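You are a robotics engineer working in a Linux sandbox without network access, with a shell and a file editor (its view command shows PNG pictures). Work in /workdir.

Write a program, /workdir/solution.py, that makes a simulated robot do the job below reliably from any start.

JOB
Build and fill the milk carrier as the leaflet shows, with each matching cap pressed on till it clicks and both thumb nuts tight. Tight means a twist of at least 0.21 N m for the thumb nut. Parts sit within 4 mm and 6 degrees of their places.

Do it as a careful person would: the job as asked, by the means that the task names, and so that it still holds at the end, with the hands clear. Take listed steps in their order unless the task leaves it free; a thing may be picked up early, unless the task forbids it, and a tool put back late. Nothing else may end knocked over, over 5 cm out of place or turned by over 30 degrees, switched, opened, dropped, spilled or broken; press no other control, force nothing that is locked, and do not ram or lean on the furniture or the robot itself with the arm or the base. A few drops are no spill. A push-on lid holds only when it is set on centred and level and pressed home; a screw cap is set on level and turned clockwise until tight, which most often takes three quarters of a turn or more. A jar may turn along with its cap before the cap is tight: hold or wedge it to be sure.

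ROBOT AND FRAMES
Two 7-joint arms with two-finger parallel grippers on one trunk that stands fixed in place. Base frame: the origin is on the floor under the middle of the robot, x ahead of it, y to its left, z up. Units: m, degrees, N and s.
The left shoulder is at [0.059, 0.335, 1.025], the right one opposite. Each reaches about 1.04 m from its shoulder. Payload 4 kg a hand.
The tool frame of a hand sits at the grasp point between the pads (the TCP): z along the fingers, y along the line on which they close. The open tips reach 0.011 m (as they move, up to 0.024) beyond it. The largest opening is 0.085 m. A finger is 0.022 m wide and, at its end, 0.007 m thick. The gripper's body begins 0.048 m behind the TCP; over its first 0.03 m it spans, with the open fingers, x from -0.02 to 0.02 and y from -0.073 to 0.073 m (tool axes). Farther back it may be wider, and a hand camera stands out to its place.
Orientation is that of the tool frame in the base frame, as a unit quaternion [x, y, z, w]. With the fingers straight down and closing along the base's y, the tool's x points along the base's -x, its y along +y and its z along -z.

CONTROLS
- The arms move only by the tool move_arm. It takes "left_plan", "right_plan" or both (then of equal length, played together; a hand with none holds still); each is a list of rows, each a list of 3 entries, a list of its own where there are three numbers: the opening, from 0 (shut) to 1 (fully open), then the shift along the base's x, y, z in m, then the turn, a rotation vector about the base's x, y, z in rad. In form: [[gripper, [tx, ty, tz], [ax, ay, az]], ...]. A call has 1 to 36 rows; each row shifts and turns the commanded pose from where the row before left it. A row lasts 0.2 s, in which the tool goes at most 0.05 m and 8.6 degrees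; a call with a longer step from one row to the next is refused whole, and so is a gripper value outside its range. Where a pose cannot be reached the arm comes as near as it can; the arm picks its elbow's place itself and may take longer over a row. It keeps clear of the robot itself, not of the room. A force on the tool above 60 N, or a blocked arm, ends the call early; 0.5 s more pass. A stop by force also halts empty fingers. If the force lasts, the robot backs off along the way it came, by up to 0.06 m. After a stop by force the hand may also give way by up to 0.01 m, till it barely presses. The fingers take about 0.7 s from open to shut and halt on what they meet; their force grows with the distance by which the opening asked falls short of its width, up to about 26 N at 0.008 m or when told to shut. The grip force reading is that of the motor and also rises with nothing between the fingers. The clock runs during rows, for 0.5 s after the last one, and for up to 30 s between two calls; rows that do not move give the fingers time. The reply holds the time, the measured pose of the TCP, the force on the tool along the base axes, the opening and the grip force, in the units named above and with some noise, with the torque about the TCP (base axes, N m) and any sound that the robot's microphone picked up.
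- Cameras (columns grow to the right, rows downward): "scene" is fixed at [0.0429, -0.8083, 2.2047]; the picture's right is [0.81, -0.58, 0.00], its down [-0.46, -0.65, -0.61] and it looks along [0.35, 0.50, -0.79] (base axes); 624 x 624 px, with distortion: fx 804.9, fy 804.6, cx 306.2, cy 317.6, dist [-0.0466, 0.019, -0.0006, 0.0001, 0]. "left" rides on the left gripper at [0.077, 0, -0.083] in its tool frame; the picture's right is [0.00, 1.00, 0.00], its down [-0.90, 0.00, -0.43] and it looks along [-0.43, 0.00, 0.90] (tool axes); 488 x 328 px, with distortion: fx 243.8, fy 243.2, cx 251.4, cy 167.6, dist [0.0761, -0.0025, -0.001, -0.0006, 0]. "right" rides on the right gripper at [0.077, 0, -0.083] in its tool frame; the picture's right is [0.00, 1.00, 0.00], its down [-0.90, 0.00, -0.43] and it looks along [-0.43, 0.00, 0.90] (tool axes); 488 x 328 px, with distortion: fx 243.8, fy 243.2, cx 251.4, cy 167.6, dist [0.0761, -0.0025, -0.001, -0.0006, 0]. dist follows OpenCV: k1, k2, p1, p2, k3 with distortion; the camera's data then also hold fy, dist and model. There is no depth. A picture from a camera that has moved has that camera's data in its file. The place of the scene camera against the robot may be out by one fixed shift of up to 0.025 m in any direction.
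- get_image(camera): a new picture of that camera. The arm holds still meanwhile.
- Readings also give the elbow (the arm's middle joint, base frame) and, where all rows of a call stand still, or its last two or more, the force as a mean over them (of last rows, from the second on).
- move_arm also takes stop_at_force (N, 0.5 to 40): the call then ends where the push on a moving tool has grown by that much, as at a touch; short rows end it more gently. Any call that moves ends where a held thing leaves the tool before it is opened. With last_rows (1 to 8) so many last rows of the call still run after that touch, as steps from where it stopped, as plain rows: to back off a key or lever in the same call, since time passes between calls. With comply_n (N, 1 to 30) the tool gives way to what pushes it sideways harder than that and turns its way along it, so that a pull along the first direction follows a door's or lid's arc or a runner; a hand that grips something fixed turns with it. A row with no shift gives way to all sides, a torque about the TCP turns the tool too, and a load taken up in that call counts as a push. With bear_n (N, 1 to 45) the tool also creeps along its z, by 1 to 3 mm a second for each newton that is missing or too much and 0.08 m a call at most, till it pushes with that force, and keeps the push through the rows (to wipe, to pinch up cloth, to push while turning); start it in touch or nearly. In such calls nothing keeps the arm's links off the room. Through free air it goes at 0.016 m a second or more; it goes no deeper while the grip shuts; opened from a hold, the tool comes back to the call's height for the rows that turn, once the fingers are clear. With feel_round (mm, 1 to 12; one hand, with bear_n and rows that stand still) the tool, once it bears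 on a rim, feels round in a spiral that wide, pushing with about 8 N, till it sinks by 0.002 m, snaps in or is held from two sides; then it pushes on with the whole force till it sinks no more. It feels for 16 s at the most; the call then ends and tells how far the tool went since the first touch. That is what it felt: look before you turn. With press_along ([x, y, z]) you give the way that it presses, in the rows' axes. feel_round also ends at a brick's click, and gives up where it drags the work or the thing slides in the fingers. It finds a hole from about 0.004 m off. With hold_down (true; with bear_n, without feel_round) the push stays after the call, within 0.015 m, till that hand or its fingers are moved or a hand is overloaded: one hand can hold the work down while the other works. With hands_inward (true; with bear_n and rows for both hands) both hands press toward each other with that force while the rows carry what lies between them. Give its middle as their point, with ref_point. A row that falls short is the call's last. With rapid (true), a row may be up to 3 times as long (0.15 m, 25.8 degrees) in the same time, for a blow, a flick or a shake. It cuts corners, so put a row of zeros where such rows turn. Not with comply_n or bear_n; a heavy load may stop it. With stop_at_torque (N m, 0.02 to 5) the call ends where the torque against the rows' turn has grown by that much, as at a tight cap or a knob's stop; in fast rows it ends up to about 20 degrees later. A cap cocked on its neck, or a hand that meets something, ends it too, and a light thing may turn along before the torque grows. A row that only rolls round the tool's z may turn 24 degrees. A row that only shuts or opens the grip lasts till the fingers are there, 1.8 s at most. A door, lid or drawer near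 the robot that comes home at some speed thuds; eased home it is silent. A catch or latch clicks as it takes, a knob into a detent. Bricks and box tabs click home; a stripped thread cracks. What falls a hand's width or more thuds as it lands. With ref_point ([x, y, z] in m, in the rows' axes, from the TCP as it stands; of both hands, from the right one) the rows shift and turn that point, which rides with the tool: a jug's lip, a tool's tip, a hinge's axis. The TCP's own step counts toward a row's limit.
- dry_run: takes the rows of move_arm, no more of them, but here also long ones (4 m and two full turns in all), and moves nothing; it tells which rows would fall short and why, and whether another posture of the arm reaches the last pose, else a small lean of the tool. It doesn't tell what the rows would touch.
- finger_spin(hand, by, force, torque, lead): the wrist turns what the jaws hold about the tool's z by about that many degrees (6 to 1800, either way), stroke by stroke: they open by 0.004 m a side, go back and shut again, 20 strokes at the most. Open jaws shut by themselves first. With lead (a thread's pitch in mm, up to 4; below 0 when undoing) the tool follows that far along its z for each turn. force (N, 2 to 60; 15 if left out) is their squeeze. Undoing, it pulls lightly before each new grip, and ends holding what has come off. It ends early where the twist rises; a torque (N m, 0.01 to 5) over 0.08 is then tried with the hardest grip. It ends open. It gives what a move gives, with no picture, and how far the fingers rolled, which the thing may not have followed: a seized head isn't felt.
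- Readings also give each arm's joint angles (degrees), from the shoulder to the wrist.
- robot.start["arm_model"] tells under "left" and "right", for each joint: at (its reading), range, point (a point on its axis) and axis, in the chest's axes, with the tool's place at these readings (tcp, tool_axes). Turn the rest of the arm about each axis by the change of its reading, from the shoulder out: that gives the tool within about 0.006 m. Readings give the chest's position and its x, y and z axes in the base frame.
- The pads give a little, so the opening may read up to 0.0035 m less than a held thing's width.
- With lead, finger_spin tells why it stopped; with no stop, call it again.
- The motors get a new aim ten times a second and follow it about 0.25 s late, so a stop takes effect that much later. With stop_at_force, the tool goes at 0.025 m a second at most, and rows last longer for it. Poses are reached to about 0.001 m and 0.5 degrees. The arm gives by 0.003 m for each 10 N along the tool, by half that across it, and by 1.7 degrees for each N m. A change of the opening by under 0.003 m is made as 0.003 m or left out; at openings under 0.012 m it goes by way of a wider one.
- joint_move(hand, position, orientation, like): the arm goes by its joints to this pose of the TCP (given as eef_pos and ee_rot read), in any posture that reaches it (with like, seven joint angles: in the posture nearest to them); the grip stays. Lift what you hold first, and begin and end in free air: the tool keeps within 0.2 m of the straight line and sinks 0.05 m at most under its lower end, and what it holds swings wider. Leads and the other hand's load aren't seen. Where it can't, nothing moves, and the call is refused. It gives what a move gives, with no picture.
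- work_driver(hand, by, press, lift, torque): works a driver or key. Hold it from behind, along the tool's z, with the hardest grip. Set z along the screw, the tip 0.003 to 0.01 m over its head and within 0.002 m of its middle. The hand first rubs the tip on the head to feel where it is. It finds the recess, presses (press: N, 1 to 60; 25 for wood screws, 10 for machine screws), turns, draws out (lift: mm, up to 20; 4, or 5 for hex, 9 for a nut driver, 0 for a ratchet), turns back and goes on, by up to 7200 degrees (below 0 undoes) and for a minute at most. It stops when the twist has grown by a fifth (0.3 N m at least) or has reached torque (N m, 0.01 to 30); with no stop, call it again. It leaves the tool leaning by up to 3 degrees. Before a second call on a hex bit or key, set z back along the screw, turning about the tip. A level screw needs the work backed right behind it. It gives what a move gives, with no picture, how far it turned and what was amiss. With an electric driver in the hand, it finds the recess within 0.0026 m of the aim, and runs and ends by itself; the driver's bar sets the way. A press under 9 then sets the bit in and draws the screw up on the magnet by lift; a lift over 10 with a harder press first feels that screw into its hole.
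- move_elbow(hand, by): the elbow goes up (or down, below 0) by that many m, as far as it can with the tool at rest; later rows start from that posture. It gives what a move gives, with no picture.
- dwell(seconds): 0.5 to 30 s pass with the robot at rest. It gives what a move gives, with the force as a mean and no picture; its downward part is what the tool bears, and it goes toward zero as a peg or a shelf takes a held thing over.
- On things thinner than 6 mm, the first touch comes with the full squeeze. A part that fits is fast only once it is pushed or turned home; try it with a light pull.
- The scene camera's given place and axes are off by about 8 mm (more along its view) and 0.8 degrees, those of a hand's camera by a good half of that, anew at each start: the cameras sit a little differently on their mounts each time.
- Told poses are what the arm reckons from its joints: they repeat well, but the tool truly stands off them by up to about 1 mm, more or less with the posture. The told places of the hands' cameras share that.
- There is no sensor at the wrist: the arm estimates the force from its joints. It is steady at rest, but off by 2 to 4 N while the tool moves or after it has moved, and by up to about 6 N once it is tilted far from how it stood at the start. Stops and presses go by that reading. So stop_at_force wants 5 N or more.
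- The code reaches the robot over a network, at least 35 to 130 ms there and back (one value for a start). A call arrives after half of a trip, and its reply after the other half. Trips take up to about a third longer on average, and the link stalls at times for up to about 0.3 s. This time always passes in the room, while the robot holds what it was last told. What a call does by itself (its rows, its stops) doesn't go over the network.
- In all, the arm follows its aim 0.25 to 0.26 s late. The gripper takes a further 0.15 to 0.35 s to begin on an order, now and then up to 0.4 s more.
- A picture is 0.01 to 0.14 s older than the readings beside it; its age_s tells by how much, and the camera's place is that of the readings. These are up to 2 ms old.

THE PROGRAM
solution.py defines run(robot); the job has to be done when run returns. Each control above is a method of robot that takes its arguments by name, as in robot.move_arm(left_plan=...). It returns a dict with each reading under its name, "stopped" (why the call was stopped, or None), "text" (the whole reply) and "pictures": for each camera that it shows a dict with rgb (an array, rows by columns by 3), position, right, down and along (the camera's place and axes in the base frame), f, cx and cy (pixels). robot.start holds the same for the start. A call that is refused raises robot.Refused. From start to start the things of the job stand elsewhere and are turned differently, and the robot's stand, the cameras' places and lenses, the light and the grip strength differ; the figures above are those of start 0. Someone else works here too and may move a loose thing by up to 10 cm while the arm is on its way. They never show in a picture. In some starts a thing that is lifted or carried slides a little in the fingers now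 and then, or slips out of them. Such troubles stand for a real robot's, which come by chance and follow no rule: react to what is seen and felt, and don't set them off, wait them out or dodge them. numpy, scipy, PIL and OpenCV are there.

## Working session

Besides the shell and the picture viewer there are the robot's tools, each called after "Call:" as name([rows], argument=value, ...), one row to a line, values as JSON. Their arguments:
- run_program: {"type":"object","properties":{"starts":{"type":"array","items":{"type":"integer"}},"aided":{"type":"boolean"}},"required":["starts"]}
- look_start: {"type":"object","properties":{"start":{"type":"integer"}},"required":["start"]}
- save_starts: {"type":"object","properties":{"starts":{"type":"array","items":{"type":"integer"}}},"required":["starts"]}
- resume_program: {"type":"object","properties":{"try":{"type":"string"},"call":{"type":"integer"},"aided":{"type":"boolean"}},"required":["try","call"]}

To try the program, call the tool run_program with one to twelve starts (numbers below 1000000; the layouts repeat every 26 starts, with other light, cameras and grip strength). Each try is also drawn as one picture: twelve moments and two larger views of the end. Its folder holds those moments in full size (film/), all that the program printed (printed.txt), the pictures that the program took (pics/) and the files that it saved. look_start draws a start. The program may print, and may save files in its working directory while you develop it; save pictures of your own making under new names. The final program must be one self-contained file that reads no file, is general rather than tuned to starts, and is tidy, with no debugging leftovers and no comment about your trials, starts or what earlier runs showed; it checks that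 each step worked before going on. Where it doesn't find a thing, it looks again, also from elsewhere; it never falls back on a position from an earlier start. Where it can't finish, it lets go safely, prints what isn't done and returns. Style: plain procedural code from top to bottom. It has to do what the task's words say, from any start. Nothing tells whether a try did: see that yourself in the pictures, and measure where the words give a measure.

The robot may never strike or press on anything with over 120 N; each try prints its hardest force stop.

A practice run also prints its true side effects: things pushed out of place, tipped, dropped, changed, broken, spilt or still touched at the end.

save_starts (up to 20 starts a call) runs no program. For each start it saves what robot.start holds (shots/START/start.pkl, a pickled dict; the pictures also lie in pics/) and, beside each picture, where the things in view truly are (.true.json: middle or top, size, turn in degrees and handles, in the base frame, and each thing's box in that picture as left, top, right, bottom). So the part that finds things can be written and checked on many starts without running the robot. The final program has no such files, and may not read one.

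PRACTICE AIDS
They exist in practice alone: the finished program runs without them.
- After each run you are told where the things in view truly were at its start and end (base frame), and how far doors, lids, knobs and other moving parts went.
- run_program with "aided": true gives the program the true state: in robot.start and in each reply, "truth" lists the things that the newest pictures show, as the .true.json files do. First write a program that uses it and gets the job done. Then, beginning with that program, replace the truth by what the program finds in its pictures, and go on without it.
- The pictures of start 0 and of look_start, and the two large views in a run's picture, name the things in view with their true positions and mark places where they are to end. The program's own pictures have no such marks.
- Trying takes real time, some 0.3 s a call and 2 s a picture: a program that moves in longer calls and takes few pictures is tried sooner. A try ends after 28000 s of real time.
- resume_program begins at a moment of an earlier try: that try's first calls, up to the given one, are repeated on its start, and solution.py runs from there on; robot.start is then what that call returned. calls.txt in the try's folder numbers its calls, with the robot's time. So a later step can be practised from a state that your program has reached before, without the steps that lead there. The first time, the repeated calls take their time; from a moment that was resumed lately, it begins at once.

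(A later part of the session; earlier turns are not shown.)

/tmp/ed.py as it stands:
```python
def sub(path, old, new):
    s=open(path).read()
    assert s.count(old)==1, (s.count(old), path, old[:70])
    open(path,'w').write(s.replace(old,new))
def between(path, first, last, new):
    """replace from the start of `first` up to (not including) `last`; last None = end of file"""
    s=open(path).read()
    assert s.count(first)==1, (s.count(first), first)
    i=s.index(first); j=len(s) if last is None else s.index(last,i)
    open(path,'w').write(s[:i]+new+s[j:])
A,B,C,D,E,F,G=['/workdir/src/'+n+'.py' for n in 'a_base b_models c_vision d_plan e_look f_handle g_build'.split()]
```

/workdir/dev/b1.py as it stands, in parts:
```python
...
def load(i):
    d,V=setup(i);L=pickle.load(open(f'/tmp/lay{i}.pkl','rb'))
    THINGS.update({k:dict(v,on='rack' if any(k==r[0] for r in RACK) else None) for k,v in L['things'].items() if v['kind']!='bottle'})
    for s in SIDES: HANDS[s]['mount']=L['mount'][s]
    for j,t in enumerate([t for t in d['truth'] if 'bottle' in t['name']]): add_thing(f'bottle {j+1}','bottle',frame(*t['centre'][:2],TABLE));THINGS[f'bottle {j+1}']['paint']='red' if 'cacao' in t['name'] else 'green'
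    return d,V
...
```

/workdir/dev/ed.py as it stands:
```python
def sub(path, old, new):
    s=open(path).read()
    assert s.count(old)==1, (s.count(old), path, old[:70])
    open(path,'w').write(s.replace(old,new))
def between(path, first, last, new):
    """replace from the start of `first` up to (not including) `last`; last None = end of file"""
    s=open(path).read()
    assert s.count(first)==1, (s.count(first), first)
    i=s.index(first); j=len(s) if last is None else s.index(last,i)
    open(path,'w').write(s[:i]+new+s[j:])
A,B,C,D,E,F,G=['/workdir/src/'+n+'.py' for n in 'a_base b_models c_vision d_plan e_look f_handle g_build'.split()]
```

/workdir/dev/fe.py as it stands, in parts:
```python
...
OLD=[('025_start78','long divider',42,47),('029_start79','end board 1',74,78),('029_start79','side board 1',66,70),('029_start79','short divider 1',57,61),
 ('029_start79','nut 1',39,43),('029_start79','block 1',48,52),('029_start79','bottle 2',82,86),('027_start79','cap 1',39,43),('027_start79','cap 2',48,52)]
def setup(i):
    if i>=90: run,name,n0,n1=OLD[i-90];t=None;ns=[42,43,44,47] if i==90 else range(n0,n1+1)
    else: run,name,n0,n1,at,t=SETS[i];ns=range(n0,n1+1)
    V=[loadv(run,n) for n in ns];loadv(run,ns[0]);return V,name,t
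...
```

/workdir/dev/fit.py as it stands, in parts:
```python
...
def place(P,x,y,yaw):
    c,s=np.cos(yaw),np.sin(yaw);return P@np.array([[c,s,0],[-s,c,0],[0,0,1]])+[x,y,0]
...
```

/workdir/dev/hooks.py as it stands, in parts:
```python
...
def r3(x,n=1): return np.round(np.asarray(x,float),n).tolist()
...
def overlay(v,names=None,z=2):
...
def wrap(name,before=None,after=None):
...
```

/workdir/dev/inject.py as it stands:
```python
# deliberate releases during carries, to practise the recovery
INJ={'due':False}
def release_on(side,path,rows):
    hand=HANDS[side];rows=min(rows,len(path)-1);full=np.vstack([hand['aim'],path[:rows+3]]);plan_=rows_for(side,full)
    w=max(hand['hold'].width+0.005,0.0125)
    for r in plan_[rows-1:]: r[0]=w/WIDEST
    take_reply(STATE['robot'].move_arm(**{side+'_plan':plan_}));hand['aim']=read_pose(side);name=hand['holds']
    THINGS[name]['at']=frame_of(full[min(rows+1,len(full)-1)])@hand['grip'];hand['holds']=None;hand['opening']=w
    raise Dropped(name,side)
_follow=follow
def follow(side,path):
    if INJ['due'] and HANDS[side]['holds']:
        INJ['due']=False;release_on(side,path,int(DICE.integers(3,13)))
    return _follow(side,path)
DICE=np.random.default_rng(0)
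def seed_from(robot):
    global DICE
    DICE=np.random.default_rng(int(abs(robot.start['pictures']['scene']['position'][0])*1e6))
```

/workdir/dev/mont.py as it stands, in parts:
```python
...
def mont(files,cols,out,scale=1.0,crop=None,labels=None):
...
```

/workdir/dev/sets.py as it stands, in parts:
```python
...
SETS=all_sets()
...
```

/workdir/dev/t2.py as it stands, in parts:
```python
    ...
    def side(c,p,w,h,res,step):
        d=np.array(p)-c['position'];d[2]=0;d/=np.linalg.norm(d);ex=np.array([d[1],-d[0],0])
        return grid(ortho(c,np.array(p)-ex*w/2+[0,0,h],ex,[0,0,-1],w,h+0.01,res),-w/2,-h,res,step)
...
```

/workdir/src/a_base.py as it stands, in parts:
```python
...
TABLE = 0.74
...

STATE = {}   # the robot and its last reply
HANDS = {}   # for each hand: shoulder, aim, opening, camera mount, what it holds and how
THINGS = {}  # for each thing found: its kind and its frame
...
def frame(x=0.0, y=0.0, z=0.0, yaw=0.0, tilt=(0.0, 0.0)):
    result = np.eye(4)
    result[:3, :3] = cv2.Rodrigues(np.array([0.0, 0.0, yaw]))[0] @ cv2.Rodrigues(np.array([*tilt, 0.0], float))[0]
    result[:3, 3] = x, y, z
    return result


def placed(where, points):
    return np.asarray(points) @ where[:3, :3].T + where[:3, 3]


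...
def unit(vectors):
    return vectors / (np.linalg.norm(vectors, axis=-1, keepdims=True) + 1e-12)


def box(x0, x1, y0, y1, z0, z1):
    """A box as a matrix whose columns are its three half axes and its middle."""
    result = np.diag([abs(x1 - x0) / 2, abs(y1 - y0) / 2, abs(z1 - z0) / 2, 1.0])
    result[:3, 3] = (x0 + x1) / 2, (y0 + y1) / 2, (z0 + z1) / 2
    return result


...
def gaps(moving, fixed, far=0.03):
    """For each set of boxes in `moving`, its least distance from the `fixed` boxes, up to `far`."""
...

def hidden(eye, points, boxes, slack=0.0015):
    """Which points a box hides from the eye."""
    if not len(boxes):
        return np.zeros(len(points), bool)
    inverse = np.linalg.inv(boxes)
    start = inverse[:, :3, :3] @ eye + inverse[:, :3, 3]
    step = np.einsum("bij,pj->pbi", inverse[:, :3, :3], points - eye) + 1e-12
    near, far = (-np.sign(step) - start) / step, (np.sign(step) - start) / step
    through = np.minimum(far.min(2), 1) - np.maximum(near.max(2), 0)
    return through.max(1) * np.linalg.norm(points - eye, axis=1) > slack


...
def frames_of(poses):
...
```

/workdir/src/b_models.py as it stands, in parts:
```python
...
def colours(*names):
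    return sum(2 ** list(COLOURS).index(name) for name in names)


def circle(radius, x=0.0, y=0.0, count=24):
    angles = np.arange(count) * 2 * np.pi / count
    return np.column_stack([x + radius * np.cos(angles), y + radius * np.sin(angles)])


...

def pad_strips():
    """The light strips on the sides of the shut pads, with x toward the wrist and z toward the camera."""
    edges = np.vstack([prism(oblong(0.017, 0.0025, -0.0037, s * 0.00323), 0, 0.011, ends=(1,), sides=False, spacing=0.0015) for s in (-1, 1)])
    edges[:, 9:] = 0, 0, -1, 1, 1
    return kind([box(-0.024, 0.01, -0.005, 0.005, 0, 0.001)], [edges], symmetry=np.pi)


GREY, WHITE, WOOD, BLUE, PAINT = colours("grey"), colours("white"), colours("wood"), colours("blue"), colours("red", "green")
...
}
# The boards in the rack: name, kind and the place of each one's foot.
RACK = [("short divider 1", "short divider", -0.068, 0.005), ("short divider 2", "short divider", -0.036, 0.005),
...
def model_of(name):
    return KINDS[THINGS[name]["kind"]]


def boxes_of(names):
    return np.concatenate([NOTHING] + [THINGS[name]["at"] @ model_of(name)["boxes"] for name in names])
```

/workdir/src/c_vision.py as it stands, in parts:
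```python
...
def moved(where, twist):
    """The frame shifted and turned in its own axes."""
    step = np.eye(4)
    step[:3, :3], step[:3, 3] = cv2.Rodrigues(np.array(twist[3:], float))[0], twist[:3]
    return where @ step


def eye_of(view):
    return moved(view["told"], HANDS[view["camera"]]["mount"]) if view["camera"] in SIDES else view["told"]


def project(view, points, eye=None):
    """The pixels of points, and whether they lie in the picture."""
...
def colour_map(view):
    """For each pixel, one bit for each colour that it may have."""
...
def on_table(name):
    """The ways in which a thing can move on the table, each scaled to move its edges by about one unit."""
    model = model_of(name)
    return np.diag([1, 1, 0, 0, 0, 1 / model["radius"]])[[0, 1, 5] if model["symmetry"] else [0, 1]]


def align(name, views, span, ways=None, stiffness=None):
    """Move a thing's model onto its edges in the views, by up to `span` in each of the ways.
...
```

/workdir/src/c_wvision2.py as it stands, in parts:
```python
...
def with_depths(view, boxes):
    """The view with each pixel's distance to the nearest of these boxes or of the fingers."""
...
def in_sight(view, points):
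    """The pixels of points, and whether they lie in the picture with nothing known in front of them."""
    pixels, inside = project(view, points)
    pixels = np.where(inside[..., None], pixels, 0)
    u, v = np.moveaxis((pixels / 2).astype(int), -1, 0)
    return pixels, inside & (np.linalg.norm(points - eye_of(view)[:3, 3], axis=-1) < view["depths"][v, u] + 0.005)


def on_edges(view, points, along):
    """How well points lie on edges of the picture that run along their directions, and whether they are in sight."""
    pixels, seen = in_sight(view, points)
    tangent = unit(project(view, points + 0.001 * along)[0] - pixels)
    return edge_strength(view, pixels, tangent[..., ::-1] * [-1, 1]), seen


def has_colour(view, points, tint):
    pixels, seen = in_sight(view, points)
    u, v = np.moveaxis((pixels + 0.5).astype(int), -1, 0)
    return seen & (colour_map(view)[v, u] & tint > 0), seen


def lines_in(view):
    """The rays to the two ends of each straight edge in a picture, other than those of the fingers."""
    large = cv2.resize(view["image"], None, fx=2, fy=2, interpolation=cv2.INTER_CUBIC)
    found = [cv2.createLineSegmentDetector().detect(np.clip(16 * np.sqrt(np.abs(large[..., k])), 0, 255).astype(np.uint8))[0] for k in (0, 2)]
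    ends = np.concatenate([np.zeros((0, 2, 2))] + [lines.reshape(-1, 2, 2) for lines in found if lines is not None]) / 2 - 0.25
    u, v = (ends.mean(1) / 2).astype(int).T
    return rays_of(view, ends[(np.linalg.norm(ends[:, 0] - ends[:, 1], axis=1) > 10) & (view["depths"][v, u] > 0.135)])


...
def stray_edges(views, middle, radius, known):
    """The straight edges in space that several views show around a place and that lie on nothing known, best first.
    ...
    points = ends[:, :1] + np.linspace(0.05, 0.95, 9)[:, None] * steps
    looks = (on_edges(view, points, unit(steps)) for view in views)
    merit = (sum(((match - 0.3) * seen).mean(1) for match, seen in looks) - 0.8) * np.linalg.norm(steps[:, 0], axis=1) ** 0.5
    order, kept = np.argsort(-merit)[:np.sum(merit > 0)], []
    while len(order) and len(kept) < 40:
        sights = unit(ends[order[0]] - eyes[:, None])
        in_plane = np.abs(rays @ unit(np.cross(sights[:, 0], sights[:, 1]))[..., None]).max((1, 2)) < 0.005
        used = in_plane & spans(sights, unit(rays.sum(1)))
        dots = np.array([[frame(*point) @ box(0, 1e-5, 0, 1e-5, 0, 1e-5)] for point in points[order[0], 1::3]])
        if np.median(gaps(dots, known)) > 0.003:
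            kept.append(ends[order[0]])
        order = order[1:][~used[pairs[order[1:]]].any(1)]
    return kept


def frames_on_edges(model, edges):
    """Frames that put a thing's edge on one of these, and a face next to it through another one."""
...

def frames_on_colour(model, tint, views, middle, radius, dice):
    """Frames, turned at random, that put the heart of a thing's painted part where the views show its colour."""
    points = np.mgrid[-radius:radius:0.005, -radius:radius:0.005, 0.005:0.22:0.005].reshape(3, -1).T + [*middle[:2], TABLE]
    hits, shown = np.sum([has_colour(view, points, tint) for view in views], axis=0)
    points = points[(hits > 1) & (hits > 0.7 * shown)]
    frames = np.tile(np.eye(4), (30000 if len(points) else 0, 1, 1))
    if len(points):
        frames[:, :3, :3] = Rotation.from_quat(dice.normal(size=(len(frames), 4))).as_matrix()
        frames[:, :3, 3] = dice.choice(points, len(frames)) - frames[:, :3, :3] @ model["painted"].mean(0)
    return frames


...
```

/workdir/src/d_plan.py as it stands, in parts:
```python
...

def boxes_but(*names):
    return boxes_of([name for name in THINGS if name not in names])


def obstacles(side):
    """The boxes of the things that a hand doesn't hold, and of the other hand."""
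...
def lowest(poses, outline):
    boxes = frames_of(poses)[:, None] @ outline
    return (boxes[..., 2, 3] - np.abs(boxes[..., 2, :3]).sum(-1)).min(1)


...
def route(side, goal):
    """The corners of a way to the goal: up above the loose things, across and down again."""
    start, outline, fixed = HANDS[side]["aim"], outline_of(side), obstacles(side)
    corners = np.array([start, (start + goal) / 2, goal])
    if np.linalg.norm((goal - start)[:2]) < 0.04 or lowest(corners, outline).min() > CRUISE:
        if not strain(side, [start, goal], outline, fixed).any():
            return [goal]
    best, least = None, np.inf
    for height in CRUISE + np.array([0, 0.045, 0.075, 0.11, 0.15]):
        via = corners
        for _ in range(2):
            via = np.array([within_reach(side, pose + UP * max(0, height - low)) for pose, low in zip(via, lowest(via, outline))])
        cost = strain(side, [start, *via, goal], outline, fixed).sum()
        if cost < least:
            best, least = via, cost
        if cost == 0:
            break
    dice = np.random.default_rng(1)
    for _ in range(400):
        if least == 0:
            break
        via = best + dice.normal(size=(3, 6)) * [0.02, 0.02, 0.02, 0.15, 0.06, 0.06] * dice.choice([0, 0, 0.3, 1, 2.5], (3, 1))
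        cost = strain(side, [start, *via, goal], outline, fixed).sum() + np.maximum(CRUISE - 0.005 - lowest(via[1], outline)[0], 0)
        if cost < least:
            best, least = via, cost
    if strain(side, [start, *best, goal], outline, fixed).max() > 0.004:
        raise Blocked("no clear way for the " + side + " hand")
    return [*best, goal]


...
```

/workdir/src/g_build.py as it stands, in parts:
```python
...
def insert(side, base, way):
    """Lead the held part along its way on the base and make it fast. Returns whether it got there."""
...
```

View /tmp/m.png

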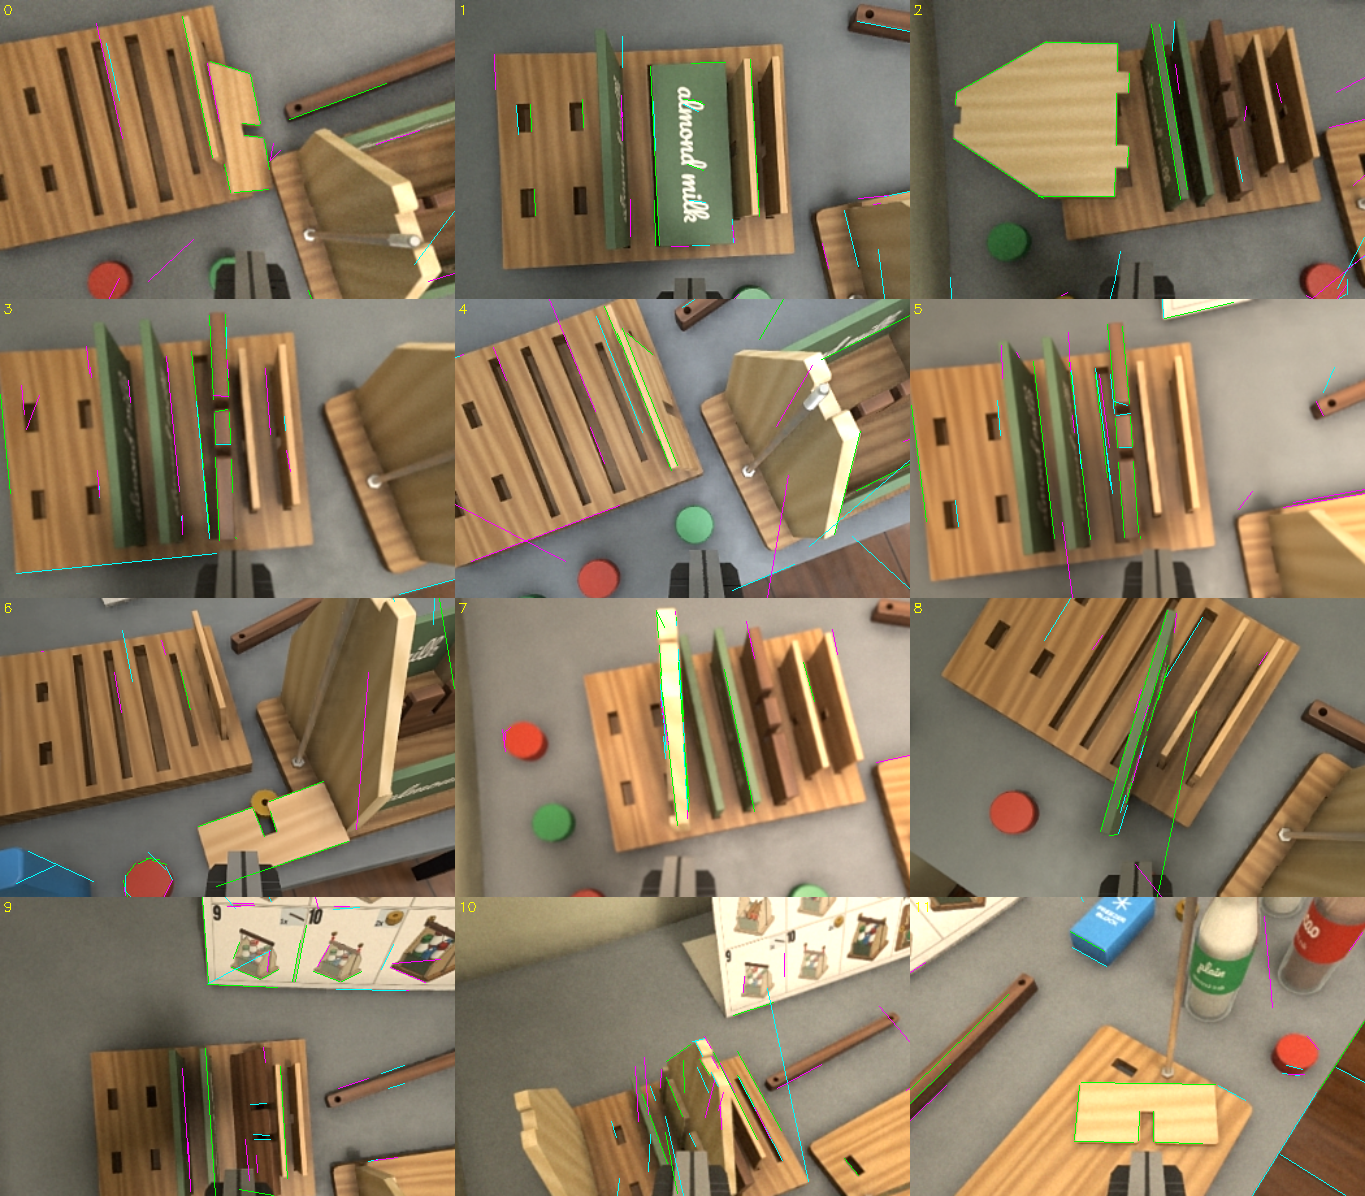

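```bash
cd /workdir && cat > /tmp/e.py <<'EOF'
exec(open('/workdir/dev/ed.py').read())
H='/workdir/src/c_wvision2.py'
sub(B,'''# The boards in the rack''','''# For each part, colours (below zero: ones that must not show) and the points inside it that have them from every side.
DYES = {"end board": [(-GREY, patch((-0.06, 0, 0.06), (0.01, 0.04, 0.08)) + patch((0,), (0.115, 0.15)))],
        "long divider": [(-GREY, patch((-0.08, -0.04, 0, 0.04, 0.08), (0.006, 0.054)))],
        "side board": [(colours("olive"), patch((-0.08, -0.04, 0, 0.04, 0.08), (0.006, 0.064)))],
        "short divider": [(-GREY, patch((-0.058, -0.02, 0.02, 0.058), (0.005, 0.055)))],
        "bar": [(-GREY, patch(np.linspace(-0.115, 0.115, 9), (0.008,)))],
        "block": [(BLUE, patch((-0.02, 0.02), (0.008, 0.035, 0.065, 0.092)))],
        "bottle": [(PAINT, [(x, y, z) for x, y in circle(0.018, count=8) for z in (0.055, 0.072)])],
        "cap": [(PAINT, [(x, y, z) for x, y in circle(0.016, count=8) for z in (0.003, 0.013)])],
        "nut": [(colours("yellow", "cream"), [(x, y, z) for x, y in circle(0.0115, count=8) for z in (0.008, 0.014)])]}
# The boards in the rack''')
sub(B,'''def pad_strips():''','''def patch(places, heights):
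    return [(x, 0, z) for x in places for z in heights]


def pad_strips():''')
sub(C,'''    model = model_of(name)
    return np.diag([1, 1, 0, 0, 0, 1 / model["radius"]])[[0, 1, 5] if model["symmetry"] else [0, 1]]''',
'''    model, axes = model_of(name), THINGS[name]["at"][:3, :3]
    ways = np.kron(np.diag([1, 1 / model["radius"]]), axes)
    return ways[[0, 1, 5] if model["symmetry"] or abs(axes[2, 2]) < 0.95 else [0, 1]]''')
between(H,'def has_colour(','def lines_in','''def has_colour(view, points, tint):
    pixels, seen = in_sight(view, points)
    u, v = np.moveaxis((pixels + 0.5).astype(int), -1, 0)
    return seen & ((colour_map(view)[v, u] & abs(tint) > 0) == (tint > 0)), seen


''')
between(H,'def frames_on_colour(',None,'''def dyes_of(name):
    return [(colours(THINGS[name]["paint"]) if tint == PAINT else tint, np.array(points)) for tint, points in DYES[THINGS[name]["kind"]]]


def coloured_points(name, views, middle, radius, step):
    """The points around a place, outside all known things, that have a thing's colour in the views."""
    points = np.mgrid[-radius:radius:step, -radius:radius:step, 0.006:0.2:step].reshape(3, -1).T + [*middle[:2], TABLE]
    hits, shown = np.sum([has_colour(view, points, dyes_of(name)[0][0]) for view in views], axis=0)
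    points = points[(hits > 1) & (hits > 0.6 * shown)]
    return points[clear_of(points, boxes_but(name)) > 0.001]


def frames_on_colour(name, points):
    """Frames, turned at random, that put the heart of a thing's coloured part at some of the points."""
    frames = np.tile(np.eye(4), (30000 if len(points) else 0, 1, 1))
    if len(points):
        frames[:, :3, :3] = Rotation.from_quat(DICE.normal(size=(len(frames), 4))).as_matrix()
        frames[:, :3, 3] = DICE.choice(points, len(frames)) - frames[:, :3, :3] @ dyes_of(name)[0][1].mean(0)
    return frames


def likeness(name, views, frames, count):
    """For each frame, by how much the edges and colours that the views show of the thing outweigh those that are missing."""
    rows = model_of(name)["edges"]
    rows = rows[np.linspace(0, len(rows) - 1, min(count, len(rows))).astype(int)]
    axes, merit = frames[:, :3, :3].transpose(0, 2, 1), np.zeros(len(frames))
    points, along, first, second = (rows[:, k:k + 3] @ axes for k in (0, 3, 6, 9))
    points += frames[:, None, :3, 3]
    for view in views:
        sight = eye_of(view)[:3, 3] - points
        first_shows, second_shows = (first * sight).sum(2) > 0, (second * sight).sum(2) > 0
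        shows = np.where((rows[:, 6:9] * rows[:, 9:12]).sum(1) < 0.87, first_shows | second_shows, first_shows ^ second_shows)
        match, seen = on_edges(view, points, along)
        merit += ((match - 0.25) * (shows & seen)).mean(1)
        for tint, dyed in dyes_of(name):
            hits, seen = has_colour(view, dyed @ axes + frames[:, None, :3, 3], tint)
            merit += 0.3 * (hits - 0.8 * seen).mean(1)
    return merit / len(views)


def unrest(name, frames):
    """By how much a thing at each frame would hang in the air, or else be inside another one without having fallen into its place."""
    boxes = frames[:, None] @ model_of(name)["boxes"]
    steps = np.linalg.inv(THINGS[name]["at"]) @ frames
    fallen = (np.linalg.norm(steps[:, :2, 3], axis=1) < 0.005) & (steps[:, 2, 2] > 0.99)
    inside = np.minimum(gaps(boxes, boxes_but(name, "rack", "floor")), gaps(boxes, boxes_of(["rack", "floor"])) + 0.015)
    return np.maximum(gaps(boxes, boxes_but(name)), -inside * ~fallen)


def likeliest(name, views, frames):
    """The likeliest frame for a thing, bred from these by keeping the best ones, flipping them and stirring them."""
    points = model_of(name)["edges"][:, :3]
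    heart, size = frame(*dyes_of(name)[0][1].mean(0)), np.ptp(points, axis=0).max() / 2
    flips = np.array([frame(), frame(tilt=(np.pi, 0)), frame(tilt=(0, np.pi)), frame(yaw=np.pi), frame(tilt=(np.pi / 2, 0))])
    for spread in (0.004, 0.003, 0.002, 0.0015, 0.001, 0.001, 0.0007, 0.0005, 0):
        merit = np.concatenate([likeness(name, views, some, 50 if len(frames) > 5000 else 250) for some in np.array_split(frames, 1 + len(frames) // 1000)])
        best = np.argsort(-merit)[:1500]
        frames, merit = frames[best], merit[best] - 12 * np.maximum(unrest(name, frames[best]) - 0.002 - spread, 0)
        if not spread:
            return frames[np.argmax(merit)], merit.max()
        order = np.argsort(-merit)
        cells = np.round(((frames[order] @ heart)[:, :3] * [size * bool(model_of(name)["symmetry"]), 0, size, 1]).reshape(-1, 12) / 0.004)
        frames = frames[order[np.sort(np.unique(cells, axis=0, return_index=True)[1])][:int(20 + 30000 * spread)]]
        stirs = np.tile(np.eye(4), (len(frames), 24, 1, 1))
        stirs[..., :3, :3] = Rotation.from_rotvec(DICE.normal(size=(len(frames) * 24, 3)) * spread / size).as_matrix().reshape(-1, 24, 3, 3)
        stirs[..., :3, 3] = DICE.normal(size=(len(frames), 24, 3)) * spread / 2
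        stirs[:, :len(flips)] = flips
        frames = (frames[:, None] @ heart @ stirs @ np.linalg.inv(heart)).reshape(-1, 4, 4)


def settle(name, views):
    """Fit a thing to its edges every way, and lay it level where it very nearly is."""
    model = model_of(name)
    size = np.ptp(model["edges"][:, :3], axis=0).max() / 2
    align(name, views, 0.001, np.diag([1, 1, 1, 1 / size, 1 / size, 1 / size])[:6 if model["symmetry"] else 5])
    where, heart = THINGS[name]["at"], frame(*dyes_of(name)[0][1].mean(0))
    up = where[2, :3] * (np.abs(where[2, :3]) > 0.04 + 0.002 / size)
    THINGS[name]["at"] = where @ heart @ moved(np.eye(4), [0, 0, 0, *np.cross(unit(up), where[2, :3])]) @ np.linalg.inv(heart)
    height = lowest_of(boxes_of([name])) - TABLE
    if height < 0.003:
        THINGS[name]["at"] = frame(z=-height) @ THINGS[name]["at"]
    align(name, views, 0.001)


def examine(name, views, middle, radius):
    """Look for a part around a place, however it lies. Returns whether the views show it."""
    known = boxes_but(name)
    views = [with_depths(view, known) for view in views]
    frames = np.array([frame(z=-depth) @ THINGS[name]["at"] for depth in np.arange(0, 0.2, 0.002)])
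    if model_of(name)["symmetry"]:
        frames = np.concatenate([frames, frames_on_edges(model_of(name), stray_edges(views, middle, radius, known))])
    if THINGS[name]["kind"] in ("block", "bottle", "cap", "nut"):
        frames = np.concatenate([frames, frames_on_colour(name, coloured_points(name, views, middle, radius, 0.005))])
    where, merit = likeliest(name, views, frames)
    if merit > 0.1:
        THINGS[name].update(at=where, on=None)
        settle(name, views)
    return merit > 0.1
''')
sub(H,'''        dots = np.array([[frame(*point) @ box(0, 1e-5, 0, 1e-5, 0, 1e-5)] for point in points[order[0], 1::3]])
        if np.median(gaps(dots, known)) > 0.003:''','''        if np.median(clear_of(points[order[0]], known)) > 0.003:''')
sub(A,'''def hidden(eye''','''def clear_of(points, boxes):
    """How far each point lies outside all the boxes."""
    result = np.ones(len(points))
    for each in boxes:
        result = np.minimum(result, (np.abs((points - each[:3, 3]) @ unit(each[:3, :3].T).T) - np.linalg.norm(each[:3, :3], axis=0)).max(1))
    return result


def lowest_of(boxes):
    return (boxes[..., 2, 3] - np.abs(boxes[..., 2, :3]).sum(-1)).min(-1)


def hidden(eye''')
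sub(D,'''    boxes = frames_of(poses)[:, None] @ outline
    return (boxes[..., 2, 3] - np.abs(boxes[..., 2, :3]).sum(-1)).min(1)''','''    return lowest_of(frames_of(poses)[:, None] @ outline)''')
sub(D,'''def boxes_but(*names):
    return boxes_of([name for name in THINGS if name not in names])


''','')
open(B,'a').write('''

def boxes_but(*names):
    return boxes_of([name for name in THINGS if name not in names])
''')
sub(A,"STATE = {} ","DICE = np.random.default_rng(1)\nSTATE = {} ")
sub(D,"    dice = np.random.default_rng(1)\n","")
s=open(D).read().replace("dice.","DICE.");open(D,'w').write(s)
EOF
python3 /tmp/e.py; sed -i 's/DICE/INJDICE/g' dev/inject.py dev/x4.py; cat > dev/fd.py <<'EOF'
import sys;exec(open('/workdir/dev/fe.py').read())
def crop(v,name):
    c=project(v,placed(THINGS[name]['at'],model_of(name)['edges'][:,:3].mean(0)))[0]
    r=int(np.clip(1.3*244*np.ptp(model_of(name)['edges'][:,:3],axis=0).max()/2/np.linalg.norm(eye_of(v)[:3,3]-THINGS[name]['at'][:3,3]),22,110));z=max(1,round(130/r))
    im=cv2.copyMakeBorder(overlay(v,[name],z),*[r*z]*4,0);x,y=(np.clip(c,0,[487,327])*z).astype(int)
    return cv2.resize(im[y:y+2*r*z,x:x+2*r*z],(230,230))
M=[];wrap('likeliest',None,lambda r,c,t,n,v,f:M.append((len(f),round(r[1],3))))
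LOG=open('/dev/null','w')
def prior(i,name):
    # put things dropped earlier in the same run where they were found
    run=SETS[i][0] if i<90 else OLD[i-90][0]
    for j in ([k for k in range(i) if SETS[k][0]==run] if i<90 else [90+k for k in range(len(OLD)) if OLD[k][0]==run and OLD[k][2]<OLD[i-90][2]]):
        if os.path.exists(f'/tmp/fd/{j}.pkl'): n,at=pickle.load(open(f'/tmp/fd/{j}.pkl','rb'));THINGS[n]['at']=at
os.makedirs('/tmp/fd',exist_ok=True)
if sys.argv[0].endswith('fd.py'):
  for i in map(int,ARG):
    V,name,t=setup(i);prior(i,name);mid=np.array([*THINGS[name]['at'][:2,3],TABLE+.03]);t0=time.process_time();M.clear()
    ok=examine(name,V,mid,0.16);at=THINGS[name]['at'];B=boxes_of([name]);c=np.einsum('bij,kj->bki',B[:,:3],np.array(list(itertools.product((-1,1),(-1,1),(-1,1),(1,))))).reshape(-1,3)
    print(i,name,ok,M,'%.0fs'%(time.process_time()-t0),'tilt',round(np.degrees(np.arccos(np.clip(at[2,2],-1,1)))),t and t['tilt'],'err',t and r3(((c.min(0)+c.max(0))/2-t['centre'])*1000,0),'low',r3((lowest_of(B)-TABLE)*1000),flush=True)
    if ok: pickle.dump((name,at),open(f'/tmp/fd/{i}.pkl','wb'))
    cv2.imwrite(f'/tmp/fd/{i}.png',crop(V[min(3,len(V)-1)],name))
EOF
cat > dev/fd.sh <<'EOF'
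#!/bin/bash
# fd.sh "a b c" "d e f": two finder batches at once, then a montage
cd /workdir; export OMP_NUM_THREADS=1
python3 dev/fd.py $1 > /tmp/f0.txt 2>&1 &
python3 dev/fd.py $2 > /tmp/f1.txt 2>&1
wait; cat /tmp/f0.txt /tmp/f1.txt | sed 's/\.0\b//g; s/np.float64//' | cut -c1-140
python3 -c "
import sys,cv2;sys.path.insert(0,'dev');from mont import mont
k='$1 $2'.split();mont([cv2.imread(f'/tmp/fd/{i}.png') for i in k],6,'/tmp/m.png',1,labels=k)"
EOF
chmod +x dev/fd.sh; dev/fd.sh "0 3 6 9 13 17" "21 24 28 90 91 92"
```

```text
0 short divider 2 True [(4046, (0.325))] 34s tilt 47 47 err [1, 1, 1] low 0
3 side board 1 True [(15920, (0.369))] 32s tilt 90 90 err [-1, -0, -2] low 17
6 end board 1 True [(27021, (0.287))] 45s tilt 90 90 err [-5, -1, -1] low 17.5
9 long divider True [(37492, (0.292))] 38s tilt 0 0 err [-0, 1, -1] low 18
13 short divider 2 True [(1864, (0.289))] 33s tilt 21 22 err [0, -1, -0] low 17.6
17 long divider True [(26086, (0.292))] 30s tilt 0 0 err [-1, 0, -0] low 18.9
21 short divider 2 True [(13586, (0.269))] 37s tilt 96 96 err [1, -0, 1] low 0
24 end board 1 True [(131140, (0.302))] 63s tilt 0 0 err [0, -0, -1] low 17.9
28 side board 2 True [(16052, (0.249))] 34s tilt 0 0 err [-1, 1, -1] low 18
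90 long divider True [(5756, (0.278))] 21s tilt 43 None err None low 9.7
91 end board 1 True [(70411, (0.193))] 44s tilt 8 None err None low 16.3
92 side board 1 True [(11564, (0.321))] 26s tilt 78 None err None low 0
```

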